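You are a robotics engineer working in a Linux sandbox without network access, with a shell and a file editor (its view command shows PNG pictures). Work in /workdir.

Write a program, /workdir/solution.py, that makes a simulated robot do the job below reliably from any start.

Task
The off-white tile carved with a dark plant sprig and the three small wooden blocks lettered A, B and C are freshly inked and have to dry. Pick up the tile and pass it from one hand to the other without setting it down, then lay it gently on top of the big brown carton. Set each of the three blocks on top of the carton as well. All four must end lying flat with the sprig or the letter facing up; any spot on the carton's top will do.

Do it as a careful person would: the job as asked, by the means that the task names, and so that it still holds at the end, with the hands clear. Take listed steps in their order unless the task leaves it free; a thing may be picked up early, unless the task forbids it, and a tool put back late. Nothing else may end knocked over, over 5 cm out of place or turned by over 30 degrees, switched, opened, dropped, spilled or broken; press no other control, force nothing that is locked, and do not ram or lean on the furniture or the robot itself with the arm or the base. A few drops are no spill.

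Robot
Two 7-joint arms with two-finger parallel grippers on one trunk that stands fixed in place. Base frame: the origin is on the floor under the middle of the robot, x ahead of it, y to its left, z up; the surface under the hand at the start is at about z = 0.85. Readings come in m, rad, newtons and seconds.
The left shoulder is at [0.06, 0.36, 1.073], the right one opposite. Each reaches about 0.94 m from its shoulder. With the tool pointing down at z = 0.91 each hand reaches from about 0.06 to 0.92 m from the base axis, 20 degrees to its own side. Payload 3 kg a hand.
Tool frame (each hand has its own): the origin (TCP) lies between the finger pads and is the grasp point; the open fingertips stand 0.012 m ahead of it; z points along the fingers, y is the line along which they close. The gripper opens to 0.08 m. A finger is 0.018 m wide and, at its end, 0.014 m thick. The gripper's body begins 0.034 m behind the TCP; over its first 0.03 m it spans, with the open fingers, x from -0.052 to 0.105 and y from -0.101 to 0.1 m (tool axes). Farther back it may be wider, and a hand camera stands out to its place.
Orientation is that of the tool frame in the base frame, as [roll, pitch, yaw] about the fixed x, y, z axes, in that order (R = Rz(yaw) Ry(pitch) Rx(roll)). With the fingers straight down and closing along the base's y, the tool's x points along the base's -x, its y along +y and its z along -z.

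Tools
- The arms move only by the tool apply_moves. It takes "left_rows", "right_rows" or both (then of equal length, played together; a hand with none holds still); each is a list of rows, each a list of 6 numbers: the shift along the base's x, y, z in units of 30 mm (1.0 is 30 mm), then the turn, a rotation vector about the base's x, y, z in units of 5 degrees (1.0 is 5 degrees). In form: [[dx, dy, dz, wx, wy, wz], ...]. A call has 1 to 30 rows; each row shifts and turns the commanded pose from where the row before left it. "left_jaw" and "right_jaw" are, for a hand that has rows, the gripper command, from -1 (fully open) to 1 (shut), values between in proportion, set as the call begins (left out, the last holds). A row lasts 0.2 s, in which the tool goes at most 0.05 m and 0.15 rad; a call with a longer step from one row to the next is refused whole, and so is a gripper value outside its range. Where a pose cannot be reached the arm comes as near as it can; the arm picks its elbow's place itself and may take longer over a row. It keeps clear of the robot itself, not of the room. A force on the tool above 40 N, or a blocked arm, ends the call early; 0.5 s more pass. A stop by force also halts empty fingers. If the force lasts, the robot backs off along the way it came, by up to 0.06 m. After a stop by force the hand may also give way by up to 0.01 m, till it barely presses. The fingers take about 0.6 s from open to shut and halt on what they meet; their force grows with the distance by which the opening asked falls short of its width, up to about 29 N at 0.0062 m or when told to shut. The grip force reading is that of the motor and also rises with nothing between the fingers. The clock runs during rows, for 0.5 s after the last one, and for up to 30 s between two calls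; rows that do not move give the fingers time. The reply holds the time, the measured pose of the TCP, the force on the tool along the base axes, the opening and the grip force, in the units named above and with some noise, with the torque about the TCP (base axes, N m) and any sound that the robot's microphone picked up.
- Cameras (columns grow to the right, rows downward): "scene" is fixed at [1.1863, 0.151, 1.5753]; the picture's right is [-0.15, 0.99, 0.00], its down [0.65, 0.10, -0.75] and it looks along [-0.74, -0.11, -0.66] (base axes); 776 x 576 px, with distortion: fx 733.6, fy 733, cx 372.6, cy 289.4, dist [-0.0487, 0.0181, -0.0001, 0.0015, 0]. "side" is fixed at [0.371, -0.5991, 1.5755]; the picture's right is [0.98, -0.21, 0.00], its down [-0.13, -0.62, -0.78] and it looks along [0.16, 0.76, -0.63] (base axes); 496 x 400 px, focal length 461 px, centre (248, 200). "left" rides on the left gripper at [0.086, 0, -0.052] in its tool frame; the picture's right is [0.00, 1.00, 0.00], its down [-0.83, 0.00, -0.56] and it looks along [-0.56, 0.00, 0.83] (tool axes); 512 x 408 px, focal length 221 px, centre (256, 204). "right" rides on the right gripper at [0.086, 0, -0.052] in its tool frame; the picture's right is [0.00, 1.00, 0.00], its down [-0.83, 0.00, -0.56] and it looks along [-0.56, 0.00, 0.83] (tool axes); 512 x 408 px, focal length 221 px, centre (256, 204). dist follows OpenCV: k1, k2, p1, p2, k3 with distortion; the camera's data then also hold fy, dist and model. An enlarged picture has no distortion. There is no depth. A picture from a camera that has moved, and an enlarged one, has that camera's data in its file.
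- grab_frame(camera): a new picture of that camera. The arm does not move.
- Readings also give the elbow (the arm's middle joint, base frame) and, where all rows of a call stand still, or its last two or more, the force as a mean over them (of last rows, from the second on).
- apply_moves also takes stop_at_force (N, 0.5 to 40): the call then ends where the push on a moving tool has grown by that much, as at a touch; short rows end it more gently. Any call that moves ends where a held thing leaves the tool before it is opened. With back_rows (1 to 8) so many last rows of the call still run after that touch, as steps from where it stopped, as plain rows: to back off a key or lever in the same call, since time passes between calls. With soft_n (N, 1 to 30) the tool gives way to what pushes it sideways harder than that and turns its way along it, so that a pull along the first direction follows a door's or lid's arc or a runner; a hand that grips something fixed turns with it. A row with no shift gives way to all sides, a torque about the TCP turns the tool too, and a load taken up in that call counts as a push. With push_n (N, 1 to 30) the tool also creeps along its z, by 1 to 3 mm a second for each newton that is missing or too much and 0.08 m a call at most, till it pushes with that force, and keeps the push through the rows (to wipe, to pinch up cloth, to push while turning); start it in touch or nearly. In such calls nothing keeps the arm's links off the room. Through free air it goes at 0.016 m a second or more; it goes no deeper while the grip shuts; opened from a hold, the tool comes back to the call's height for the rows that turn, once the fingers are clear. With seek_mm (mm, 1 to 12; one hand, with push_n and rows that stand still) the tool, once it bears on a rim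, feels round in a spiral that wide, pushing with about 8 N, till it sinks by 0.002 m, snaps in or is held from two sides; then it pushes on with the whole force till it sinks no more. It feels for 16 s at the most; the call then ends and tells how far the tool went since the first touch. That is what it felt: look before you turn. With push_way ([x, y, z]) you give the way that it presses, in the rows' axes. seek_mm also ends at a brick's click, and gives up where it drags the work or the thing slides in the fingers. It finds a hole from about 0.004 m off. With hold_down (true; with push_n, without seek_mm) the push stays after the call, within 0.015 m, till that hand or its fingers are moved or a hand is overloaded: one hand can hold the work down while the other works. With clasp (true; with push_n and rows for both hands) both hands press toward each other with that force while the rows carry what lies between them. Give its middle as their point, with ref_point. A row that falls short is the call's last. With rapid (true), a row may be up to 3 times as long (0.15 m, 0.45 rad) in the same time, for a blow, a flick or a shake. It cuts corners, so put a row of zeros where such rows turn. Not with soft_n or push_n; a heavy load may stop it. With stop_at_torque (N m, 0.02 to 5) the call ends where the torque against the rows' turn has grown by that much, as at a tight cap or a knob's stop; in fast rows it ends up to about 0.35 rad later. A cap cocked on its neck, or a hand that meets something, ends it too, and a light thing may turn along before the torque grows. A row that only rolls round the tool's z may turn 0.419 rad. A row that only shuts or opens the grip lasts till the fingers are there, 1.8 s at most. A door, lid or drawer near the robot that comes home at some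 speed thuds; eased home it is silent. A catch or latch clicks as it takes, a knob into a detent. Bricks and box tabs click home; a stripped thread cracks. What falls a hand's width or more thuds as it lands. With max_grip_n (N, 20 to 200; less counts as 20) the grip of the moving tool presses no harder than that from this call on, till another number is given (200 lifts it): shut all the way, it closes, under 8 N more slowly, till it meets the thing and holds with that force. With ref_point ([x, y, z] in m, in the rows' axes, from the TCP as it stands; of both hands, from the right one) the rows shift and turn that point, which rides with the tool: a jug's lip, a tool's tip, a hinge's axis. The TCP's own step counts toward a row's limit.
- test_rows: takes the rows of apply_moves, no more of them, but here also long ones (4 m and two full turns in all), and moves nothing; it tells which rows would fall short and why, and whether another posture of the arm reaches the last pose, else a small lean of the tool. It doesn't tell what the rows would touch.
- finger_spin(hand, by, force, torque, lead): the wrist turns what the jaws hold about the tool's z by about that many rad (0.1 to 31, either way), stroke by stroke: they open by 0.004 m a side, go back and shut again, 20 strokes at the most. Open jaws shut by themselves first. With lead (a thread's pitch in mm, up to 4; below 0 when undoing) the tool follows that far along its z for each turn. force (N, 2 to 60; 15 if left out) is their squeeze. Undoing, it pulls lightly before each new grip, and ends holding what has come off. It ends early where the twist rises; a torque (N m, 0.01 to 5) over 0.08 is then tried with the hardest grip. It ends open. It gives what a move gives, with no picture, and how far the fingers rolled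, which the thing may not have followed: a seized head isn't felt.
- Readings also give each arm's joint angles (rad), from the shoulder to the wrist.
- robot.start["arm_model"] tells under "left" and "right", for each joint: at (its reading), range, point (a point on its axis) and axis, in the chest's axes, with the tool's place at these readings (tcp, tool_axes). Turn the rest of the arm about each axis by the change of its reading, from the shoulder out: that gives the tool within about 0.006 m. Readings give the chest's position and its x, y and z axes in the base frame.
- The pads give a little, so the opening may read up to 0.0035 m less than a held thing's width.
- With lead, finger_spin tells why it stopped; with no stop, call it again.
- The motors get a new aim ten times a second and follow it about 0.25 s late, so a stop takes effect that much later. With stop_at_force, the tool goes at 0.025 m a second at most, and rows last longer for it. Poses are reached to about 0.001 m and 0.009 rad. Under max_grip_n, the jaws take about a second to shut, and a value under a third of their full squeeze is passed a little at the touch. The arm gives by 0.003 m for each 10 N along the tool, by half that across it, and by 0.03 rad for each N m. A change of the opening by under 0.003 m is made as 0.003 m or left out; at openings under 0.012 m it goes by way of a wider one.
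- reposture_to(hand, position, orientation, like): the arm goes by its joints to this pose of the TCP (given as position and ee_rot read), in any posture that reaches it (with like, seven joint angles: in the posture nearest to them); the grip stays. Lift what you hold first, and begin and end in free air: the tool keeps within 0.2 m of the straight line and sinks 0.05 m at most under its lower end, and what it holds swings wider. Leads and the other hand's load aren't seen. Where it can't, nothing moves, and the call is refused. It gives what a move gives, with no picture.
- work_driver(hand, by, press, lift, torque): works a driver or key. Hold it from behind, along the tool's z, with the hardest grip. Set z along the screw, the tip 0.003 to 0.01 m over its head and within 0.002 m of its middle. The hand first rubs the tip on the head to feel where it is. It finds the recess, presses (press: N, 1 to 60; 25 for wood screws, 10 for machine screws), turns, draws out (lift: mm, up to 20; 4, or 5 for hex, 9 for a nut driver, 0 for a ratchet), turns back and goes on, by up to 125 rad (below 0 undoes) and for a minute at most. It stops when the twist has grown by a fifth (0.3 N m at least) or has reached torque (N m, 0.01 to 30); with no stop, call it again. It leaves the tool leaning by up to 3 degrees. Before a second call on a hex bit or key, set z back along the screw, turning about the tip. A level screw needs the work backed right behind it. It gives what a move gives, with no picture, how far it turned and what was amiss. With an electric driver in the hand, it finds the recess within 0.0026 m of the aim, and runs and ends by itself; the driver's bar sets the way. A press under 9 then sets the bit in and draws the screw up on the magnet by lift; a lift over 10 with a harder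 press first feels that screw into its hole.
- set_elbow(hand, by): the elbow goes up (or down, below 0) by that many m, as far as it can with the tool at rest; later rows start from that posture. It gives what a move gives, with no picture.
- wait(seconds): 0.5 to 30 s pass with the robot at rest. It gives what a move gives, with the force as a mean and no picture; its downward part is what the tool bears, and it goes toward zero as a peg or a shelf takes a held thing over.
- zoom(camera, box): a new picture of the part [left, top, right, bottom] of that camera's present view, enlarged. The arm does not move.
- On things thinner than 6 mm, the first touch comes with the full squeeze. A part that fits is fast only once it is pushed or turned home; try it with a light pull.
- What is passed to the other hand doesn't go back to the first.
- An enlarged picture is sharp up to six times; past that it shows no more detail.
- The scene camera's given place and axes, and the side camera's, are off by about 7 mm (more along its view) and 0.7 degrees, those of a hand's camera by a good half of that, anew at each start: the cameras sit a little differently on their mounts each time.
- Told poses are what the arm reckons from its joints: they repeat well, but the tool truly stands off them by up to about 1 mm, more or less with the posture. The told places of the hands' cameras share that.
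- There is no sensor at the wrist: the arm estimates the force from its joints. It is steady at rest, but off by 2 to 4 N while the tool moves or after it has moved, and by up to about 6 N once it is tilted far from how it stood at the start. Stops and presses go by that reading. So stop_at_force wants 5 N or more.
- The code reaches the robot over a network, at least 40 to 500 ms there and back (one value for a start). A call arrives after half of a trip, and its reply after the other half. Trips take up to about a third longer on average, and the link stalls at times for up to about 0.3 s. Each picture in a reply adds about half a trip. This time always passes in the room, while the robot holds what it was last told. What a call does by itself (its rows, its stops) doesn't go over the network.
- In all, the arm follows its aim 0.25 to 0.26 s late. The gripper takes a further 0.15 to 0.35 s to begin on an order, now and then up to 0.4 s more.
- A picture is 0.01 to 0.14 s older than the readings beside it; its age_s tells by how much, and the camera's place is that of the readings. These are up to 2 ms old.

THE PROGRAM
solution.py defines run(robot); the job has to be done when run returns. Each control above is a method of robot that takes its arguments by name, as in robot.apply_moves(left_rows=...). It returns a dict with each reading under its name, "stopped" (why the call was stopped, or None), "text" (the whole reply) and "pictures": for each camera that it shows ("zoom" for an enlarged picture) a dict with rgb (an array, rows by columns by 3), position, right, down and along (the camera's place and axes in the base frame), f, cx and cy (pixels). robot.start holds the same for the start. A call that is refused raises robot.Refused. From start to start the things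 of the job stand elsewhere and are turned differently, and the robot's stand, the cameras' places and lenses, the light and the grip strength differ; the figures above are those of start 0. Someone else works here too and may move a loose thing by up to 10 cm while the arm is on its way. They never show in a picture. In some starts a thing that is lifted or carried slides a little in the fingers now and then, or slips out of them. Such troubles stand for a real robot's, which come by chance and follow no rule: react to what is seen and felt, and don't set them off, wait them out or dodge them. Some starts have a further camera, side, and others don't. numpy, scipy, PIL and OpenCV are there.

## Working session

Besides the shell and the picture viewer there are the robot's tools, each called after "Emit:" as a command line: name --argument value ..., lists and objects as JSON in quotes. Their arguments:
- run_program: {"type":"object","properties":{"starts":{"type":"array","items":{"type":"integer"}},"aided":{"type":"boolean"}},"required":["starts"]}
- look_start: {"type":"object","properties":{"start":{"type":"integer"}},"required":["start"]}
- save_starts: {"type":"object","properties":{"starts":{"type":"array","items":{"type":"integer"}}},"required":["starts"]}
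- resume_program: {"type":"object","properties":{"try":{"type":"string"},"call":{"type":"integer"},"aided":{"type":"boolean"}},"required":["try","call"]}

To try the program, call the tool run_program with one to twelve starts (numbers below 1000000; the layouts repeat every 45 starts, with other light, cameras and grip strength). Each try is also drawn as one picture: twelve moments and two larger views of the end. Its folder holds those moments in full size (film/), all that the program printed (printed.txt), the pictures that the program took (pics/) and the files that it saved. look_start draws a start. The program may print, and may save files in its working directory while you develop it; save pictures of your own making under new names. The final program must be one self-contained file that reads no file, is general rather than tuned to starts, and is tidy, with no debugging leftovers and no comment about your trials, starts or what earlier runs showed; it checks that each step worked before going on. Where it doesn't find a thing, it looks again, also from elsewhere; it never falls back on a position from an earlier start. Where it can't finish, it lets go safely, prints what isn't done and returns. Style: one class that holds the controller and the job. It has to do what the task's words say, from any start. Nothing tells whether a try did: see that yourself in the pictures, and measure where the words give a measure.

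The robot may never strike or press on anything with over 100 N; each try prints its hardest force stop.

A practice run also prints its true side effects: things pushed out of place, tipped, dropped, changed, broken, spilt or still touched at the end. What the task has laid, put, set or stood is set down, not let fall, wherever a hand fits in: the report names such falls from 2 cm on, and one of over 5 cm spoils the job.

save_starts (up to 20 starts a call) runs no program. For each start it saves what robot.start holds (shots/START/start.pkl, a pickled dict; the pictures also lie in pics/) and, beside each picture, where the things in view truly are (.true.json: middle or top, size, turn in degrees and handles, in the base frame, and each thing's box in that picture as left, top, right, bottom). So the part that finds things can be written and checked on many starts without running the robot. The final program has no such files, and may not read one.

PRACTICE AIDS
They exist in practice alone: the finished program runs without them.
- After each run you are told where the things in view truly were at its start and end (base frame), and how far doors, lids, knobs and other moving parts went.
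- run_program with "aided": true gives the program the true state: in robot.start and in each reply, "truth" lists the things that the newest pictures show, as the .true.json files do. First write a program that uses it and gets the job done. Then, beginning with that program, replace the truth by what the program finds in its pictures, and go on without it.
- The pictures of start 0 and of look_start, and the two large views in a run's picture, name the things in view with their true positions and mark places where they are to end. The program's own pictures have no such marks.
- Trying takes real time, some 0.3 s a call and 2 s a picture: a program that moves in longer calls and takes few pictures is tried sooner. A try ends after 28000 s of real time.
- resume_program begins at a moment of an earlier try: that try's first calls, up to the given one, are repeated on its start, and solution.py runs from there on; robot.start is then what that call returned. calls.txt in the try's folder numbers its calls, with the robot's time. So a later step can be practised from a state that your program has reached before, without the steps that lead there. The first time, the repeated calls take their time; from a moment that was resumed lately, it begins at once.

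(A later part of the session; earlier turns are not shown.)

```bash
cd /workdir; ls; ls dev; wc -l dev/job.py; sed -n 1,420p dev/job.py
```

```text
dev
pics
runs
shots
solution.py
start0
b.txt
c.txt
common.py
core.py
d1.py
exp.py
job.py
job_v1.py
job_v2.py
kin.py
lay.py
m0.png
m1.png
m2.png
m3.png
mk.sh
mock.py
mount.pkl
o.png
o2.png
plain.py
plain2.py
sheet.py
t1.py
t10.py
t11.py
t12.py
t13.py
t14.py
t2.py
t20.py
t21.py
t22.py
t23.py
t24.py
t25.py
t3.py
t4.py
t5.py
t6.py
t7.py
t8.py
t9.py
tail.py
v1.py
v2.py
v3.py
vision.py
x1.py
x2.py
1376 dev/job.py
"""Pass the inked tile from hand to hand, then set it and three type blocks on the carton.

The tile is wider than the jaws open, so the left hand slides it partly over the table's edge,
where the right hand can pinch its blank end. The left hand takes it by the other end, lays it on
the carton's rim and pushes it in. The blocks are gripped by their sides.

Poses are 4 x 4 matrices in the base frame, mostly in batches. Angles are in degrees.
"""
from collections import namedtuple

import cv2
import numpy as np
from numpy.linalg import inv, norm
from scipy.optimize import minimize
from scipy.spatial.distance import cdist
from scipy.spatial.transform import Rotation

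Box = namedtuple("Box", "pose size")
View = namedtuple("View", "rgb pose focal centre")
Plan = namedtuple("Plan", "cost choice route steps joints")
Grasp = namedtuple("Grasp", "hand name plan opening hold")

OTHER = {"left": "right", "right": "left"}
BLOCKS = ("A", "B", "C")
ITEMS = ("tile", *BLOCKS)
SIZES = {"table": np.array([0.66, 0.6, 0.85]), "carton": np.array([0.24, 0.28, 0.2]),
         "book": np.array([0.15, 0.21, 0.018]), "tile": np.array([0.09, 0.12, 0.012]),
         **dict.fromkeys(BLOCKS, np.array([0.034, 0.05, 0.023]))}
TABLE_TOP = SIZES["table"][2]
CARTON_TOP = TABLE_TOP + SIZES["carton"][2]

# The prints as pen strokes, in mm from the middle of the face: width, then x, y of each point.
PRINTS = {
    "tile": [(0.8, -32.5, -43.4, 32.5, -43.4, 32.5, 43.4, -32.5, 43.4, -32.5, -43.4),
             (2, 1, -39, 1, -25), (14, 1.3, -20, 0, -8), (4, -1, -5, -1.3, 32),
             (4, -3, -8, -15.5, 19), (4, 3, -8, 19, 19)],
    "A": [(6, -0.6, 11, -8, -10.5), (2.6, 2.4, 12.5, 11.9, -12.3), (2.2, -3, -3.6, 8, -3.6),
          (1.8, -13.3, -12.5, -3, -12.5), (1.8, 7.3, -12.5, 13.8, -12.5)],
    "B": [(6.8, 7.2, 11.3, 7.2, -10.8), (2, 13.3, 13.7, -4, 13.7), (2, 13.3, -13.1, -5, -13.1),
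          (2, 4, 1.1, -5, 1.1), (6.6, -6.3, 10.5, -7.6, 8, -6.3, 5.3),
          (6.8, -8, -2.6, -9.9, -6, -8, -9.8)],
    "C": [(6.6, 7.6, 8, 9.9, 2.5, 9.9, -2.5, 7.6, -7.6),
          (2.2, -10.1, 7, -10.1, 11.7, -2, 13.1, 4, 12.3, 8, 9),
          (2.2, -10.3, -6, -9.8, -11.3, -2, -12.6, 4, -11.8, 8, -8.5)],
}
LIKENESS = {"tile": 0.78, **dict.fromkeys(BLOCKS, 0.86)}
OUTLINE_FIT = 0.5

# Tool orientations: fingers down, and fingers ahead with one jaw above the other.
DOWN = np.diag([-1.0, 1, -1, 1])
LEVEL = np.array([[0.0, 0, 1, 0], [-1, 0, 0, 0], [0, -1, 0, 0], [0, 0, 0, 1]])
LENS = (0.086, 0, -0.052)
# Where the lens goes for an overview (x, y, z, yaw, tilt); the last place is the hand's rest.
LOOKOUTS = {"right": [(0.50, -0.24, 1.42, 0, 10), (0.36, -0.34, 1.42, 15, 0)],
            "left": [(0.55, 0.17, 1.27, 0, 25), (0.40, 0.21, 1.30, 0, 20), (0.28, 0.38, 1.40, 0, 10)]}

# The hand and one shut finger as balls in the tool frame: x, y, z, radius.
PALM = np.array([(0, y, z, 0.03) for y in (-0.074, -0.037, 0, 0.037, 0.074) for z in (-0.062, -0.08)]
                + [(-0.03, 0, -0.058, 0.026), (0.082, 0, -0.057, 0.028), (0.045, 0, -0.075, 0.02),
                   (0, 0, -0.12, 0.048), (-0.045, 0, -0.125, 0.04), (0, 0, -0.17, 0.048),
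                   (0, 0, -0.235, 0.052)])
FINGER = np.array([(-0.003, 0.007, 0.004, 0.008), (0.003, 0.007, 0.004, 0.008),
                   (0, 0.011, -0.011, 0.011), (0, 0.014, -0.028, 0.013)])
TIPS = ((-0.009, 0, 0.012), (0.009, 0, 0.012))
PINCH_OPENING = 0.044
HOVER = 0.08
LEANS = np.array([0, 15, -15, 30, -25, 40, -35, 50])
PATIENCE = 4


# ---------------------------------------------------------------- geometry

def frame(x=0, y=0, z=0, yaw=0, pitch=0):
    """Poses from shifts and angles; the arguments broadcast."""
    x, y, z, yaw, pitch = np.broadcast_arrays(x, y, z, yaw, pitch)
    turns = Rotation.from_euler("ZY", np.c_[yaw.ravel(), pitch.ravel()], degrees=True)
    poses = np.tile(np.eye(4), x.shape + (1, 1))
    poses[..., :3, :3] = turns.as_matrix().reshape(x.shape + (3, 3))
    poses[..., :3, 3] = np.stack([x, y, z], -1)
    return poses


def choices(*values):
    """Every combination of the values, as one flat array for each argument."""
    return [grid.ravel() for grid in np.meshgrid(*values, indexing="ij")]


def sequence(*poses):
    """Batches of poses joined into a batch of paths."""
    return np.stack(np.broadcast_arrays(*poses), -3)


def place(poses):
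    return poses[..., :3, 3]


def heading(poses):
    return np.degrees(np.arctan2(poses[..., 1, 0], poses[..., 0, 0]))


def apply(poses, points):
    return np.asarray(points) @ poses[..., :3, :3].swapaxes(-1, -2) + place(poses)[..., None, :]


def turn_between(start, goal):
    turns = goal[..., :3, :3] @ start[..., :3, :3].swapaxes(-1, -2)
    return Rotation.from_matrix(turns.reshape(-1, 3, 3)).as_rotvec().reshape(turns.shape[:-1])


def span(start, goal, lever=0.3):
    """The length of a move, in which a turn counts as the arc of a lever."""
    return np.maximum(norm(place(goal) - place(start), axis=-1),
                      lever * norm(turn_between(start, goal), axis=-1))


def between(start, goal, count):
    """Evenly spaced poses on the way from one batch of poses to another, ending at the goal."""
    turn = turn_between(start, goal)
    for share in np.arange(1, count + 1) / count:
        poses = start + share * (goal - start)
        poses[:, :3, :3] = Rotation.from_rotvec(share * turn).as_matrix() @ start[:, :3, :3]
        yield poses


def top(box):
    return box.pose @ frame(z=box.size[2] / 2)


def face_turns():
    """The turns of a box that bring each of its six faces to the top."""
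    return frame(yaw=[0, 0, 0, 0, 90, 90], pitch=[0, 90, 180, -90, 90, -90])


def upright(box):
    """The same box, with its axes renamed so that z is the one that points up."""
    turn = max(face_turns(), key=lambda turn: (box.pose @ turn)[2, 2])
    return Box(box.pose @ turn, np.abs(box.size @ turn[:3, :3]))


def faces_up(box):
    return box.pose[2, 2] > 0.9


def gap(points, box, axes=3):
    """Distance of points from a box, negative inside it; with two axes, as seen from above."""
    beyond = (np.abs((points - place(box.pose)) @ box.pose[:3, :3]) - box.size / 2)[..., :axes]
    return norm(np.maximum(beyond, 0), axis=-1) + np.minimum(beyond.max(-1), 0)


def hidden(points, eyes, box):
    """Whether a box stands between points and the eyes that look at them."""
    start, end = (np.subtract(p, place(box.pose)) @ box.pose[:3, :3] for p in (points, eyes))
    shares = np.array([(side * box.size / 2 - start) / (end - start + 1e-9) for side in (1, -1)])
    return shares.min(0).max(-1).clip(0, 1) < shares.max(0).min(-1).clip(0, 1)


def rim(size, spacing, inset=0.0):
    """Frames along the edges of a box's top, in the box's frame, with x pointing inward."""
    sides = []
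    for side in range(4):
        depth, half = size[side % 2] / 2, size[1 - side % 2] / 2 - inset
        along = np.linspace(-half, half, round(2 * half / spacing) + 1)
        sides.append(frame(yaw=90 * side) @ frame(-depth, along, size[2] / 2))
    return np.concatenate(sides)


def footprint_gaps(poses, size, boxes):
    """How far a thing at each of the poses is from each of the boxes, as seen from above."""
    points = apply(poses, np.vstack([place(rim(size, 0.025)), np.zeros(3)]))
    return np.stack([gap(points, box, 2).min(-1) for box in boxes], -1)


def spots_on(box, spacing, inset):
    """A grid of x and y on a box's top, in the box's frame."""
    return choices(*(np.linspace(-half, half, round(2 * half / spacing) + 1)
                     for half in box.size[:2] / 2 - inset))


def pinches(tiles, ways, skews=0):
    """Level tool poses at the rim of each tile, aimed at its middle along some ways, or skew to that."""
    to_rim = 1 / np.abs(frame(yaw=ways)[:, :2, 0] / SIZES["tile"][:2] * 2).max(1)
    inward = frame(-np.minimum(to_rim - 0.009, 0.056), yaw=skews)
    return tiles[..., None, :, :] @ frame(yaw=ways) @ inward @ LEVEL


def settings(hold, size):
    """For each lean, the tool pose that sets a held block on the origin, how far the block then
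    has to tip to lie flat, and whether its print will face up (1), aside (0) or down (-1)."""
    tools = frame(pitch=LEANS) @ DOWN
    blocks = tools @ hold
    rises = blocks[:, 2, :3]
    tools = frame(z=np.abs(rises) @ size / 2) @ frame(*-place(blocks).T) @ tools
    return tools, np.degrees(np.arccos(np.abs(rises).max(1).clip(0, 1))), np.rint(rises[:, 2])


def setting_costs(hold, size):
    _, tipping, facing = settings(hold, size)
    return np.where(tipping < 17, 0.1 * tipping + 3 * (1 - facing), np.inf)


def pushers(tiles, goals):
    """Tool poses in the tile's frame, and openings, for two fingers to push tiles to their goals.

    The fingers bear on one side if the way is nearly square to it, or else astride a corner.
    """
    half, ways = SIZES["tile"][:2] / 2, place(inv(tiles) @ goals)[:, :2]
    signs = np.sign(ways) * (np.abs(ways) > 0.26 * norm(ways, axis=1, keepdims=True))
    astride = signs.all(1)
    middles = -signs * half / (1 + astride[:, None])
    yaw = np.degrees(np.arctan2(signs[:, 1] * half[0], signs[:, 0] * half[1]))
    return frame(*middles.T, 0.009, yaw) @ frame(-0.009), np.where(astride, norm(half), PINCH_OPENING)


def cheapest(plans):
    return min(plans, key=lambda plan: plan.cost)


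def with_lens_at(x, y, z, yaw, tilt):
    return frame(x, y, z, yaw, tilt) @ DOWN @ inv(frame(*LENS))


# ---------------------------------------------------------------- arm model

def chain(model, joints):
    """Tool poses, and a point on each joint's axis with that axis, for a batch of joint angles."""
    turns = ((joints - model["at"])[..., None] * model["axis"]).reshape(-1, 3)
    turns = Rotation.from_rotvec(turns).as_matrix().reshape(-1, 7, 3, 3)
    turn, shift, points, axes = np.tile(np.eye(3), (len(joints), 1, 1)), 0, [], []
    for i, (point, axis) in enumerate(zip(model["point"], model["axis"])):
        points.append(turn @ point + shift)
        axes.append(turn @ axis)
        turn = turn @ turns[:, i]
        shift = points[-1] - turn @ point
    tool = np.tile(np.eye(4), (len(joints), 1, 1))
    tool[:, :3, :3], tool[:, :3, 3] = turn @ model["tool_axes"].T, turn @ model["tcp"] + shift
    return tool, np.stack(points, 1), np.stack(axes, 1)


def solve(model, joints, goals):
    """The least change of the joints that brings the tool to goals close by."""
    for _ in range(4):
        tool, points, axes = chain(model, joints)
        twist = np.cross(tool[:, :3, :3], goals[:, :3, :3], axis=1).sum(2) / 2
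        error = np.c_[place(goals) - place(tool), 0.3 * twist]
        effect = np.concatenate([np.cross(axes, place(tool)[:, None] - points), 0.3 * axes], 2)
        pull = np.linalg.solve(effect.swapaxes(1, 2) @ effect + 1e-4 * np.eye(6), error[..., None])
        joints = np.clip(joints + (effect @ pull)[..., 0], *model["range"].T)
    return joints, norm(error, axis=1)


def slack_of(model, joints):
    """How far the joints are from the ends of their ranges, and the elbow from stretching."""
    return np.minimum(np.abs(joints[..., None] - model["range"]).min((1, 2)), joints[:, 3] - 0.47)


def outstretch(model, tools):
    """The way from the shoulder to the wrist."""
    return apply(tools, [[0, 0, -0.21]])[..., 0, :] - model["point"][1]


def aloft(model, tools):
    """The tool poses raised above the carton's top, and drawn in as far as that height demands."""
    height = CARTON_TOP + 0.08 + 0.05 * np.abs(tools[:, 2, 1])
    tools = frame(z=np.maximum(height - place(tools)[:, 2], 0)) @ tools
    arm = outstretch(model, tools)
    allowed = np.sqrt(np.maximum(0.74 ** 2 - arm[:, 2] ** 2, 0.1))
    return frame(*arm[:, :2].T * np.minimum(allowed / norm(arm[:, :2], axis=1) - 1, 0)) @ tools


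def arm_balls(model, joints, opening):
    """Centres and radii of balls that cover the arm, the hand and the fingers."""
    tool, points, axes = chain(model, joints)
    shoulder, elbow, wrist = points[:, 1], points[:, 3], points[:, 4]
    fore = axes[:, 4] * np.sign(((wrist - elbow) * axes[:, 4]).sum(1))[:, None]
    arm = [(shoulder + 0.75 * (points[:, 2] - shoulder), 0.065), (elbow + 0.055 * axes[:, 3], 0.065),
           (elbow - 0.055 * axes[:, 3], 0.065), (wrist - 0.31 * fore, 0.062),
           (wrist - 0.23 * fore, 0.06), (wrist - 0.15 * fore + 0.05 * axes[:, 5], 0.05),
           (wrist - 0.075 * fore + 0.08 * axes[:, 5], 0.045), (wrist + 0.07 * axes[:, 5], 0.06),
           (wrist, 0.058)]
    finger = FINGER[:, :3] + np.reshape(opening, (-1, 1, 1)) * [0, 0.5, 0]
    centres = [np.stack([centre for centre, _ in arm], 1), apply(tool, PALM[:, :3]),
               apply(tool, finger), apply(tool, finger * [1, -1, 1])]
    return np.concatenate(centres, 1), np.r_[[r for _, r in arm], PALM[:, 3], FINGER[:, 3], FINGER[:, 3]]


# ---------------------------------------------------------------- vision

def pixels(view, points):
    local = (points - place(view.pose)) @ view.pose[:3, :3]
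    return view.focal * local[..., :2] / np.maximum(local[..., 2:], 1e-3) + view.centre


def shades(view, at):
    """The colours at a grid of pixel places; NaN where the view has none."""
    return cv2.remap(view.rgb, at.astype(np.float32), None, cv2.INTER_LINEAR, borderValue=(np.nan,) * 3)


def sample(view, points):
    return shades(view, pixels(view, points))


def lattice(middle, reach, step):
    """A level square grid of points, with x along its columns and y along its rows."""
    ticks = np.arange(-round(reach / step), round(reach / step) + 1) * step
    x, y = np.meshgrid(ticks, ticks)
    return middle + np.stack([x, y, 0 * x], -1)


def colour(rgb):
    return np.log(rgb + 12)


def warmth(rgb):
    return colour(rgb[..., :1]) - colour(rgb[..., 2:])


def redness(rgb):
    return colour(rgb[..., :1]) - colour(rgb[..., 1:2])


def best_of(finds):
    return max(finds, key=lambda find: find[-1])


def polish(misfit, box, stride):
    """The box, shifted and turned a little to where it fits best, and its misfit there."""
    def moved(by):
        return Box(box.pose @ frame(by[0], by[1], yaw=np.degrees(2 * by[2] / box.size[0])), box.size)

    options = dict(initial_simplex=np.eye(4, 3, -1) * stride, xatol=1e-4, fatol=1e-3)
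    best = minimize(lambda by: misfit(moved(by)), np.zeros(3), method="Nelder-Mead", options=options)
    return moved(best.x), best.fun


def find_mount(view, tool, opening):
    """How far a hand's camera sits off its told place, from the seams of the finger pads."""
    run = np.linspace(0.002, 0.013, 8)[:, None]
    seam = np.vstack([run * [0, 0, 1], run * [-1, 0, 0]]) + [0.008, 0.01 + opening / 2, -0.0047]
    to_white = np.repeat([[0, 0.0007, 0], [0, 0, -0.001]], len(run), 0)
    points = np.vstack([(seam + way * to_white) * [1, side, 1] for way in (1, -1) for side in (1, -1)])
    offset = np.zeros(3)
    for step in (0.001, 0.0002):
        trials = offset + np.stack(choices(*[np.arange(-14, 15) * step] * 3), 1)
        white, pad = np.split(colour(sample(view, apply(tool, points - trials[:, None])))[..., 2], 2, 1)
        offset = trials[np.nanargmax(np.tanh(white - pad).mean(1))]
    return offset


def drawing(name, step, blur):
    """The face of an item as a square picture, 1 where it is blank and 0 where it is inked."""
    side, fine = 2 * round(SIZES[name][1] / 2 / step) + 1, 9
    scale = fine * 0.001 / step
    canvas = np.ones((side * fine, side * fine), np.float32)
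    for width, *stroke in PRINTS[name]:
        points = np.rint(np.reshape(stroke, (-1, 2)) * scale + side * fine // 2).astype(np.int32)
        cv2.polylines(canvas, [points], False, 0, max(1, round(width * scale) - 1))
    canvas = cv2.resize(canvas, (side, side), interpolation=cv2.INTER_AREA)
    return cv2.GaussianBlur(canvas, (0, 0), blur / step)


def softened(view, point, blur):
    """The view blurred by at least so many metres around a point, and the blur that it then has."""
    pixel = norm(point - place(view.pose)) / view.focal
    if blur < 0.9 * pixel:
        return view, 0.8 * pixel
    return view._replace(rgb=cv2.GaussianBlur(view.rgb, (0, 0), np.sqrt((blur / pixel) ** 2 - 0.64))), blur


def fit_print(view, name, guess):
    """The item close to a guess, and how like its print the view is there."""
    step = guess.size[0] / 36
    view, blur = softened(view, place(guess.pose), 0.85 * step)
    face = drawing(name, step, blur)
    grid = lattice(0, len(face) // 2 * step, step)
    inside = np.all(np.abs(grid[..., :2]) < guess.size[:2] / 2 - max(0.002, 2 * blur), -1)
    points = grid[inside] + [0, 0, guess.size[2] / 2]
    wanted = face[inside]

    def misfit(box):
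        shade = sample(view, apply(box.pose, points)[None])[0, :, :2].sum(1)
        seen = np.isfinite(shade)
        if seen.mean() < 0.7:
            return 0.0
        spread = np.cov(shade[seen], wanted[seen])
        return -spread[0, 1] / np.sqrt((spread[0, 0] + 20) * spread[1, 1])

    box, unlikeness = polish(misfit, guess, 2 * step)
    return box, -unlikeness


def find_print(view, name, middle, reach):
    """The item whose print faces up around middle and at its height, and the likeness."""
    size = SIZES[name]
    step = 0.004 if name == "tile" else 0.002
    grid = lattice(middle, reach + size[1] / 2, step)
    shade = sample(softened(view, middle, step / 2)[0], grid)[..., :2].sum(-1)
    if np.isnan(shade).all():
        return None, 0.0
    shade = np.nan_to_num(shade - np.nanmedian(shade))
    face = drawing(name, step, 0.7 * step)
    half = len(face) // 2
    disc = (norm(lattice(0, half, 1), axis=2) <= size[0] / 2 / step - 0.3).astype(np.float32)
    variance = cv2.filter2D(shade ** 2, -1, disc) - cv2.filter2D(shade, -1, disc) ** 2 / disc.sum()
    yaws, matches = np.arange(0.0, 360, 12), []
    for yaw in yaws:
        kernel = cv2.warpAffine(face, cv2.getRotationMatrix2D((half, half), -yaw, 1), face.shape)
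        kernel = (kernel - kernel[disc > 0].mean()) * disc
        matches.append(cv2.filter2D(shade, -1, kernel / norm(kernel)))
    score = np.max(matches, 0) / np.sqrt(np.maximum(variance, 0) + 60 * disc.sum())
    found = []
    for _ in range(3):
        row, column = np.unravel_index(score.argmax(), score.shape)
        yaw = yaws[np.argmax([match[row, column] for match in matches])]
        guess = Box(frame(*grid[row, column], yaw) @ frame(z=-size[2] / 2), size)
        found.append(fit_print(view, name, guess))
        cv2.circle(score, (int(column), int(row)), len(face) // 3, -1, -1)
    return best_of(found)


def outline_fits(views, poses, size, screen, blur):
```

```bash
cd /workdir; sed -n 420,900p dev/job.py
```

```text
def outline_fits(views, poses, size, screen, blur):
    """How well the edges of a box, at each of the poses, lie on edges in the views."""
    edges = np.array([np.roll((0, a, b), axis) for axis in range(3) for a in (-1, 1) for b in (-1, 1)])
    points = (edges + (edges == 0) * np.linspace(-0.7, 0.7, 5)[:, None, None]) * size / 2
    world, into_box = apply(poses, points.reshape(-1, 3)).reshape(-1, *points.shape), inv(poses)
    total, weight = 0, 20
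    for view in views:
        eye, at = place(view.pose), pixels(view, world)
        run = at[:, -1] - at[:, 0]
        length = norm(run, axis=-1)
        width = np.maximum(blur * view.focal / norm(place(poses) - eye, axis=1), 1)
        across = run[..., ::-1] * [1, -1] * (width[:, None] / (length + 1e-6))[..., None]
        one, other = (shades(view, (at + side * across[:, None]).reshape(len(poses), -1, 2)) for side in (1, -1))
        steps = (colour(one) - colour(other)).reshape(world.shape)
        fits = (steps.mean(1) ** 2).sum(-1) / ((steps ** 2).sum(-1).mean(1) + 0.12 ** 2)
        length *= (apply(into_box, [eye]) * edges > size / 2).any(-1) & np.isfinite(fits)
        length *= ~hidden(world[:, 2], eye, screen)
        total, weight = total + (np.nan_to_num(fits) * length).sum(1), weight + length.sum(1)
    return total / weight


def find_outline(views, size, spots, screen, yaws):
    """The box that fits the views' edges best while it stands on one of the spots, and how well."""
    trials = frame(*(spots + [0, 0, size[2] / 2]).T, np.reshape(yaws, (-1, 1))).reshape(-1, 4, 4)
    parts = np.array_split(trials, len(trials) // 3000 + 1)
    fits = np.concatenate([outline_fits(views, poses, size, screen, 0.003) for poses in parts])
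    box = Box(trials[fits.argmax()], size)
    for blur in (0.002, 0):
        box, misfit = polish(lambda trial: -outline_fits(views, trial.pose[None], size, screen, blur)[0], box, 0.002)
    return box, -misfit


def find_plain(views, name, spots, screen):
    """An item's shape, lying on any face on one of the spots, and how well it fits the views."""
    turns, stride = ([0], 6) if name == "tile" else ([0, 1, 4], 12)
    sizes = [np.abs(SIZES[name] @ turn[:3, :3]) for turn in face_turns()[turns]]
    return best_of(find_outline(views, size, spots, screen, np.arange(0, 180, stride)) for size in sizes)


def ways_to_lie(shape, name):
    """The poses of an item that give it a shape, with its print not facing up."""
    poses = (shape.pose @ frame(yaw=[0, 90, 180, -90])[:, None] @ inv(face_turns()[1:])).reshape(-1, 4, 4)
    return [Box(pose, SIZES[name]) for pose in poses
            if np.allclose(np.abs(shape.pose[:3, :3].T @ pose[:3, :3]) @ SIZES[name], shape.size)]


def letter_evidence(views, name, box):
    """How much the views speak for (positive) or against an item's print being where a box has it."""
    sights = [place(inv(top(box)) @ view.pose) for view in views]
    likeness = [fit_print(view, name, box)[1] for view, sight in zip(views, sights) if sight[2] > 0.3 * norm(sight)]
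    return max(likeness) - 0.7 if likeness else 0.0


def unprinted(view):
    """The view without its thin dark marks, which would pass for edges."""
    rgb = cv2.morphologyEx(np.nan_to_num(view.rgb), cv2.MORPH_CLOSE, np.ones((9, 9)))
    return view._replace(rgb=rgb + 0 * view.rgb)


def find_box(views, size, middle, reach, step, feature, bears=()):
    """The box whose top, around middle and at its height, fits the views' edges, and how well.

    The points that it bears have to lie over it.
    """
    views = [unprinted(view) for view in views]
    radius = np.hypot(*size[:2]) / 2
    grid = lattice(middle, reach + radius, step)
    fine = lattice(middle, len(grid) * 3 // 2 * step / 3, step / 3)
    slopes = []
    for view in views:
        image = feature(cv2.resize(sample(view, fine), grid.shape[:2], interpolation=cv2.INTER_AREA))
        image = cv2.GaussianBlur(image, (0, 0), 0.7).reshape(*grid.shape[:2], -1)
        slopes.append(np.nan_to_num(np.gradient(image, axis=(1, 0))))
    along_x, along_y = np.swapaxes(slopes, 0, 1)
    xx, xy, yy = (np.mean(pair, -1) for pair in (along_x ** 2, along_x * along_y, along_y ** 2))
    # Each cell's edge as a complex number: its size saturates at 1, its angle is twice the normal's.
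    edges = ((xx - yy + 2j * xy) / (xx + yy + 0.03 ** 2)).mean(0)
    cells = lattice(0, radius + step, step)
    fit, box = -np.inf, None
    for yaw in np.arange(-90, 90, np.degrees(step / radius / 1.2)):
        axes = frame(yaw=yaw)[:3, :2]
        u, v = np.moveaxis(np.abs(cells @ axes) - size[:2] / 2, -1, 0)
        kernel = (1 - np.abs(u) / step).clip(0) * (v < 0) - (1 - np.abs(v) / step).clip(0) * (u < 0)
        aligned = np.real(edges * np.exp(-2j * np.radians(yaw))).astype(np.float32)
        score = cv2.filter2D(aligned, -1, kernel / np.abs(kernel).sum(), borderType=cv2.BORDER_CONSTANT)
        score *= np.all(np.abs(grid - middle) <= reach, -1)
        for point in bears:
            score *= np.all(np.abs((point - grid) @ axes) < size[:2] / 2, -1)
        peak = np.unravel_index(score.argmax(), score.shape)
        if score[peak] > fit:
            fit, box = score[peak], Box(frame(*grid[peak], yaw) @ frame(z=-size[2] / 2), size)
    astride = apply(rim(size, step, step), [[0.002, 0, 0], [-0.002, 0, 0]])

    def misfit(trial):
        shades = np.array([feature(sample(view, apply(trial.pose, astride))) for view in views])
        return -np.nan_to_num(np.sqrt(norm(shades[:, :, 0] - shades[:, :, 1], axis=-1))).mean()

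    return polish(misfit, box, step / 2)[0], fit


def fit_edge(view, edge):
    """The frame on the table's edge, moved to where a close view shows that edge."""
    shift, yaw = choices(np.arange(-0.04, 0.04, 0.001), np.arange(-2, 2.1, 0.25))
    trials = edge @ frame(shift, yaw=yaw)
    inner, outer = (sample(view, apply(trials, place(frame(x, np.linspace(-0.2, 0.2, 60)))))
                    for x in (0.0015, -0.0015))
    return trials[np.nan_to_num((inner - outer) @ [1, 0, -1]).sum(1).argmax()]


def find_sheets(views, table, tile):
    """The pale sheets of paper that lie on the table."""
    grid = lattice(place(top(table)), 0.45, 0.005)
    warm = np.array([warmth(sample(view, grid))[..., 0] for view in views])
    bare = (gap(grid, table, 2) < -0.01) & (gap(grid, tile, 2) > 0.012)
    pale = ((warm < 0.5 * np.nanmedian(warm[:, bare])).sum(0) >= 2) & bare
    pale = cv2.morphologyEx(pale.astype(np.uint8), cv2.MORPH_OPEN, np.ones((7, 7)))
    sheets = []
    for outline in cv2.findContours(pale, cv2.RETR_EXTERNAL, cv2.CHAIN_APPROX_SIMPLE)[0]:
        middle, size, yaw = cv2.minAreaRect(grid[outline[:, 0, 1], outline[:, 0, 0], :2].astype(np.float32))
        sheets.append(Box(frame(*middle, TABLE_TOP, yaw), np.array([*size, 0]) + 0.005))
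    return sheets


# ---------------------------------------------------------------- controller and job

class Job:
    """Works step by step from what it knows; a step that goes wrong raises RuntimeError."""

    def __init__(self, robot):
        self.robot = robot
        self.readings = robot.start
        self.models, self.aims, self.mounts, self.resting = {}, {}, {}, {}
        for hand in OTHER:
            model = {key: np.array(value, float) for key, value in robot.start["arm_model"][hand].items()}
            model["axis"] /= norm(model["axis"], axis=1, keepdims=True)
            for key in ("point", "tcp"):
                model[key] += robot.start["chest position"]
            self.models[hand], self.aims[hand], self.resting[hand] = model, self.tool(hand), self.joints(hand)
            self.mounts[hand] = np.zeros(3)
            view = self.view(hand, robot.start["pictures"][hand])
            self.mounts[hand] = find_mount(view, self.tool(hand), self.opening(hand))
        self.trunk = [Box(frame(-0.025, 0, 0.37), np.array([0.37, 0.98, 0.74])),
                      Box(frame(-0.17, 0, 1.2), np.array([0.08, 0.08, 1.0])),
                      *(Box(frame(0.06, y, 0.93), np.array([0.15, 0.15, 0.4])) for y in (-0.36, 0.36))]
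        self.keep_out = Box(frame(0.8, 0, CARTON_TOP / 2), np.array([1.1, 1.4, CARTON_TOP]))
        self.things = {}
        self.sheets = []
        self.loads = {}     # hand: the held item's name and its pose in the tool frame
        self.missed = {}    # item: where it was expected when a last look didn't show it
        self.placed = set()  # what a hand has set down on the carton

    # ------------------------------------------------------------ moving

    def tool(self, hand):
        pose = frame(*self.readings[f"{hand}_position"])
        pose[:3, :3] = Rotation.from_euler("xyz", self.readings[f"{hand}_ee_rot"]).as_matrix()
        return pose

    def joints(self, hand):
        return np.array(self.readings[f"{hand}_joint angles"], float)

    def opening(self, hand):
        return self.readings[f"{hand}_grip_width"]

    def balls(self, hand):
        return arm_balls(self.models[hand], self.joints(hand)[None], self.opening(hand))

    def command(self, hand, rows, opening=None, **options):
        """Play rows, keep track of the held item, and tell why the rows ended early, if they did."""
        if opening is not None:
            options[f"{hand}_jaw"] = float(np.clip(1 - opening / 0.04, -1, 1))
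        for first in range(0, len(rows), 30):
            self.readings = self.robot.apply_moves(**{f"{hand}_rows": rows[first:first + 30]}, **options)
            stopped = self.readings["stopped"]
            if stopped:
                break
        if stopped or span(self.aims[hand], self.tool(hand), 0.12) > 0.002:
            self.aims[hand] = self.tool(hand)
        if hand in self.loads:
            name, hold = self.loads[hand]
            self.things[name] = Box(self.aims[hand] @ hold, SIZES[name])
            if "left the tool" in (stopped or ""):
                self.readings = self.robot.wait(seconds=1.5)
            if self.opening(hand) < 0.005:
                del self.loads[hand], self.things[name]
                raise RuntimeError(f"{name} slipped out of the {hand} hand")
        return stopped

    def follow(self, hand, poses, pace, **options):
        """Go through poses in straight lines, at most pace metres a row, pausing at each."""
        rows = []
        for goal in poses:
            start, self.aims[hand] = self.aims[hand], goal
            count = int(np.ceil(span(start, goal) / pace - 0.01))
            if count:
                step = np.r_[(place(goal) - place(start)) / 0.03, np.degrees(turn_between(start, goal)) / 5]
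                rows += [(step / count).tolist()] * count + [[0] * 6]
        return self.command(hand, rows or [[0] * 6], **options)

    def move(self, hand, poses, pace=None, **options):
        """Go through poses and make sure that the hand arrives."""
        pace = pace or (0.025 if hand in self.loads else 0.04)
        stopped = self.follow(hand, poses, pace, **options)
        if not stopped and 0.002 < span(self.aims[hand], poses[-1]) < 0.03:
            stopped = self.follow(hand, poses[-1:], pace, **options)
        if stopped or span(self.tool(hand), poses[-1]) > 0.01:
            raise RuntimeError(f"the {hand} hand didn't arrive: {stopped or 'out of reach'}")

    def feel(self, hand, *poses):
        """Go through poses between things, ready to stop at any firm touch."""
        self.move(hand, poses, 0.005, stop_at_force=10)

    def touch_down(self, hand, goal, early):
        """Lower the hand until it bears on something at the goal, or at most early metres above it."""
        self.move(hand, [frame(z=early + 0.004) @ goal], 0.01)
        for _ in range(2):
            stopped = self.follow(hand, [frame(z=-0.008) @ goal], 0.002, stop_at_force=6)
            if stopped and place(self.tool(hand))[2] < place(goal)[2] + early:
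                return
        raise RuntimeError(f"the {hand} hand didn't touch down where expected")

    def grip(self, hand, name, narrowest, widest):
        self.command(hand, [[0] * 6], opening=0)
        if not narrowest - 0.005 < self.opening(hand) < widest + 0.005:
            self.command(hand, [[0] * 6], opening=max(widest, self.opening(hand)) + 0.02)
            raise RuntimeError(f"the {hand} hand didn't get hold of {name}")
        self.loads[hand] = name, inv(self.aims[hand]) @ self.things[name].pose
        self.placed.discard(name)

    def release(self, hand, opening):
        del self.loads[hand]
        self.command(hand, [[0] * 6], opening=opening)

    def back_off(self, hand):
        """Leave whatever the hand may be touching."""
        way = (0, 0, 0.05) if hand in self.loads else -0.05 * self.tool(hand)[:3, 2]
        self.follow(hand, [frame(*way) @ self.aims[hand]], 0.015)

    def rest(self, *hands):
        for hand in sorted(hands, key=lambda hand: -place(self.aims[hand])[2]):
            home = with_lens_at(*LOOKOUTS[hand][-1])
            if span(self.aims[hand], home) > 0.005:
                self.travel(hand, home[None])
            self.resting[hand] = self.joints(hand)

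    def travel(self, hand, goals, extra=0.0):
        """Take an empty hand, opened, to the best of some poses in free air."""
        plan = self.plan(hand, goals[:, None], 0.08, extra)
        self.move(hand, plan.route, opening=0.08)

    # ------------------------------------------------------------ planning

    def rate(self, hand, paths, opening, legs, touch="", room=0.001, joints=None, load=None, rival=None):
        """The cost of following each path, infinite if it can't be done, and the last joint angles.

        The first legs lead through free air. In the rest the hand keeps only room from things, and
        doesn't mind the things named in touch. To plan ahead, give the other arm's joints as rival.
        """
        model, other = self.models[hand], OTHER[hand]
        load, hold = load or self.loads.get(hand, (None, None))
        cargo = np.zeros((0, 3))
        if load:
            outline = place(rim(SIZES[load], 0.05))
            cargo = apply(hold, np.vstack([outline, -outline]))
        names, boxes = zip(*[pair for pair in self.things.items() if pair[0] != load],
                           *(("fixed", box) for box in (*self.trunk, self.keep_out)))
        ahead = rival is not None
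        rival, rival_radii = arm_balls(self.models[other], (rival if ahead else self.joints(other))[None],
                                       self.opening(other))
        rival_radii += 0.02 if ahead else 0.015

        def clearances(angles, tools, width):
            centres, radii = arm_balls(model, angles, width)
            centres = np.concatenate([centres, apply(tools, cargo)], 1)
            gaps = [gap(centres, box) for box in boxes]
            gaps.append((cdist(centres.reshape(-1, 3), rival[0]) - rival_radii).min(1).reshape(len(tools), -1))
            return np.stack(gaps, -1) - np.pad(radii, (0, len(cargo)))[:, None]

        joints = np.tile(self.joints(hand) if joints is None else joints, (len(paths), 1))
        opening = np.broadcast_to(opening, len(paths))
        paths = np.concatenate([chain(model, joints)[0][:, None], paths], 1)
        at_start = clearances(joints[:1], paths[:1, 0], opening[:1])[0]
        minded = np.ones(at_start.shape, bool)
        limit = np.minimum(0.012, at_start - 0.003)
        least_slack = min(0.08 if ahead else 0.04, slack_of(model, joints[:1])[0] - 0.02)
        cost = np.zeros(len(paths))
        for leg in range(paths.shape[1] - 1):
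            alive = np.flatnonzero(np.isfinite(cost))
            if not len(alive):
                break
            if leg == legs:
                limit = room
                minded[len(minded) - len(cargo):] = False
                minded[:, np.flatnonzero(np.isin(names, touch))] = False
            start, goal, angles = paths[alive, leg], paths[alive, leg + 1], joints[alive]
            least, slack, fine = np.inf, np.inf, True
            for tools in between(start, goal, int(span(start, goal).max() / 0.04) + 1):
                before = angles
                angles, error = solve(model, angles, tools)
                fine &= (error < 0.002) & (np.abs(angles - before).max(1) < 0.8)
                slack = np.minimum(slack, slack_of(model, angles))
                least = np.minimum(least, np.where(minded, clearances(angles, tools, opening[alive]), np.inf))
            fine &= (slack > least_slack) & (least > limit).all((1, 2))
            price = (0.15 * norm(angles - joints[alive], axis=1) + 0.8 * np.exp(-slack.clip(0) / 0.15)
                     + 0.2 * np.exp(-least.clip(0) / 0.008).sum((1, 2)))
            cost[alive] += np.where(fine, price, np.inf)
            joints[alive] = angles
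        return cost, joints

    def routes(self, hand, joints, there, detours):
        """Ways through free air to some poses, from the straight one to detours by the hand's rest."""
        model, home = self.models[hand], with_lens_at(*LOOKOUTS[hand][-1])
        up, over = aloft(model, chain(model, joints[None])[0]), aloft(model, there)
        yield from (sequence(there), sequence(up, there), sequence(up, over, there))
        shares = np.array([[0.2], [0.45], [0.7]])
        for aside in (0, *np.random.default_rng(0).normal(0, 0.3, (detours, 7))):
            vias = chain(model, joints + shares * (self.resting[hand] - joints) + aside)[0]
            yield sequence(up, *aloft(model, vias), home, over, there)

    def options(self, hand, steps, opening, extra=0.0, detours=0, **terms):
        """A plan for each sequence of steps, by the best route to its first pose."""
        extra, opening = np.broadcast_to(extra, len(steps)), np.broadcast_to(opening, len(steps))
        plans = [Plan(np.inf, i, None, steps[i], None) for i in range(len(steps))]
        in_reach = norm(outstretch(self.models[hand], steps), axis=-1).max(1) < 0.82
        for route in self.routes(hand, terms.get("joints", self.joints(hand)), steps[:, 0], detours):
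            best = np.array([plan.cost for plan in plans])
            worth = np.flatnonzero(in_reach & np.isfinite(extra) & (best > extra + 1.5))
            if not len(worth) or detours and np.isfinite(best).any():
                break
            paths = np.concatenate([route, steps[:, 1:]], 1)[worth]
            costs, ends = self.rate(hand, paths, opening[worth], route.shape[1], **terms)
            for i, cost, end in zip(worth, costs + extra[worth], ends):
                if cost < best[i]:
                    plans[i] = Plan(cost, i, route[i], steps[i], end)
        return plans

    def plan(self, hand, steps, opening, extra=0.0, **terms):
        """The best of the options, by a detour if need be."""
        for detours in (0, 4 + 60 // len(steps)):
            best = cheapest(self.options(hand, steps, opening, extra, detours, **terms))
            if np.isfinite(best.cost):
                return best
        raise RuntimeError(f"no safe way for the {hand} hand")

    def clutter(self, support, but):
        """Everything that stands or lies on the table or on the carton, but for the named things."""
        held = [name for name, _ in self.loads.values()]
        under = self.things[support]
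        boxes = [upright(box) for name, box in self.things.items() if name not in (*but, *held, support)
                 and place(box.pose)[2] > place(top(under))[2]]
        return boxes + self.sheets * (support == "table") + [self.keep_out]

    def ground(self, point, but):
        """The name of the highest flat thing under a point, other than the one named."""
        tops = [name for name in ("table", "book", "carton", "tile") if name in self.things and name != but
                and gap(point, self.things[name], 2) < 0.003]
        return max(tops, key=lambda name: place(top(upright(self.things[name])))[2], default=None)

    def support(self, name):
        """What an item lies on, if it is known and not in a hand."""
        if name in self.things and all(name != held for held, _ in self.loads.values()):
            return self.ground(place(self.things[name].pose), name)
        return None

    def margin(self, name):
        """How far the whole of an item lies inside the edges of the carton's top."""
        corners = apply(self.things[name].pose, place(rim(SIZES[name], 0.03)))
        return -gap(corners, self.things["carton"], 2).max()

    # ------------------------------------------------------------ looking

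    def view(self, hand, picture):
        pose = frame(*(picture["position"] + self.tool(hand)[:3, :3] @ self.mounts[hand]))
        pose[:3, :3] = np.transpose([picture[axis] for axis in ("right", "down", "along")])
        return View(picture["rgb"].astype(np.float32), pose, picture["f"], np.array([picture["cx"], picture["cy"]]))

    def snap(self, hand):
        """A view from a hand's camera, with the hand itself blanked out."""
        view = self.view(hand, self.robot.grab_frame(camera=hand)["pictures"][hand])
        half = self.opening(hand) / 2
        finger = [(x, half + y, z) for x in (-0.011, 0.011)
                  for y, z in ((-0.002, 0.013), (0.016, 0.013), (-0.002, -0.01), (0.005, -0.045), (0.03, -0.045))]
        parts = [np.multiply(finger, (1, side, 1)) for side in (1, -1)]
        parts.append([(x, y, -0.033) for x in (-0.05, 0.02) for y in (-0.1, 0.1)])
        for part in parts:
            outline = cv2.convexHull(np.rint(pixels(view, apply(self.tool(hand), part))).astype(np.int32))
            cv2.fillConvexPoly(view.rgb, outline, (np.nan,) * 3)
        if OTHER[hand] in self.loads:
            (centres,), radii = self.balls(OTHER[hand])
            depths = apply(inv(view.pose), centres)[:, 2]
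            for at, radius, depth in zip(pixels(view, centres), radii + 0.006, depths):
                if depth > 2 * radius:
                    cv2.circle(view.rgb, np.rint(at).astype(int).tolist(), round(view.focal * radius / depth), (np.nan,) * 3, -1)
        return view

    def viewpoints(self, hand, point, distance, shun):
        """Tool poses for a view of a point and their costs: best from above and unlike shunned views."""
        yaw, tilt, slant = choices(np.arange(-150, 181, 30), (0, 20), (0, 15, 30, 45))
        lens = place(frame(*point, yaw, -slant) @ frame(z=distance))
        cost = 0.012 * slant + 0.02 * np.maximum(20 - tilt - slant, 0) + 0.003 * np.abs(yaw)
        for view in shun:
            cost += 3 * np.exp(-norm(lens - place(view.pose), axis=1) / 0.08)
        (centres,), radii = self.balls(OTHER[hand])
        for share in np.linspace(0.2, 0.8, 5):
            cost += 50 * np.maximum(0.025 - (cdist(point + share * (lens - point), centres) - radii).min(1), 0)
        carton = self.things["carton"]
        cost += 3 * hidden(point, lens, carton._replace(size=carton.size + [0.04, 0.04, -0.002]))
        useless = hidden(point + [0, 0, 0.002], lens, carton) | (np.abs(tilt + slant - 25) > 26)
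        return with_lens_at(*lens.T, yaw, tilt), np.where(useless, np.inf, cost)

    def look_at(self, hand, point, distance, shun=()):
        self.travel(hand, *self.viewpoints(hand, point, distance, shun))
        return self.snap(hand)

    def look_round(self, point, distance, count):
        """Views of a point from several sides, by the nearer hand that gets there; maybe none."""
        views = []
        for hand in sorted(OTHER, key=lambda hand: norm(point - self.models[hand]["point"][1])):
            while len(views) < count:
                goals, cost = self.viewpoints(hand, point, distance, views)
                plans = self.options(hand, goals[:, None], 0.08, cost, rival=self.resting[OTHER[hand]])
                if np.isinf(cheapest(plans).cost):
                    break
                self.rest(OTHER[hand])
                self.travel(hand, cheapest(plans).steps)
                views.append(self.snap(hand))
        return views

    def recognise(self, view, name):
        """An item as a view shows it near its last known place, or None."""
        old = self.things[name]
        if not faces_up(old):
            shape = upright(old)
            spots = lattice(place(top(shape)) - [0, 0, shape.size[2]], 0.012, 0.003).reshape(-1, 3)
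            yaws = heading(shape.pose) + np.array([-8, 0, 8])
            found, fit = find_outline([view], shape.size, spots, self.things["carton"], yaws)
            return Box(found.pose @ inv(shape.pose) @ old.pose, old.size) if fit > OUTLINE_FIT else None
        box, likeness = fit_print(view, name, old)
        if likeness < LIKENESS[name]:
            box, likeness = find_print(view, name, place(top(old)), 0.12)
        return Box(frame(*place(box.pose), heading(box.pose)), box.size) if likeness > LIKENESS[name] else None

    def notice(self, view, names):
        """Bring the named items up to date from a view, and tell which of them it shows."""
        seen = []
        for name in names:
            box = self.recognise(view, name)
            if box is None:
                continue
            seen.append(name)
            close = norm(place(view.pose) - place(box.pose)) < 0.36
            if close or span(self.things[name].pose, box.pose, 0.06) > 0.008:
                self.things[name] = box
            for hand, (load, _) in self.loads.items():
                if load == name:
                    self.loads[hand] = name, inv(self.aims[hand]) @ self.things[name].pose
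        return seen

    def locate(self, hand, name):
        """Take a close look at an item, from one place after another until it shows."""
        views = []
        for distance in (0.24, 0.3, 0.3):
            views.append(self.look_at(hand, place(self.things[name].pose), distance, views))
            if self.notice(views[-1], [name]):
                return
        raise RuntimeError(f"{name} isn't where it should be")

    def check_carton(self, view):
        """Make sure that a view shows the carton where it was, and refine its place."""
        middle = place(top(self.things["carton"]))
        (box, fit), (_, rival) = (find_box([view], SIZES["carton"], middle, reach, 0.006, colour)
                                  for reach in (0.01, 0.12))
        if fit < max(0.25, rival - 0.12):
            raise RuntimeError("the carton isn't where it was")
        self.things["carton"] = box
        return view

    def look_at_carton(self, hand):
        return self.check_carton(self.look_at(hand, place(top(self.things["carton"])), 0.36))

    def tops(self, name):
```

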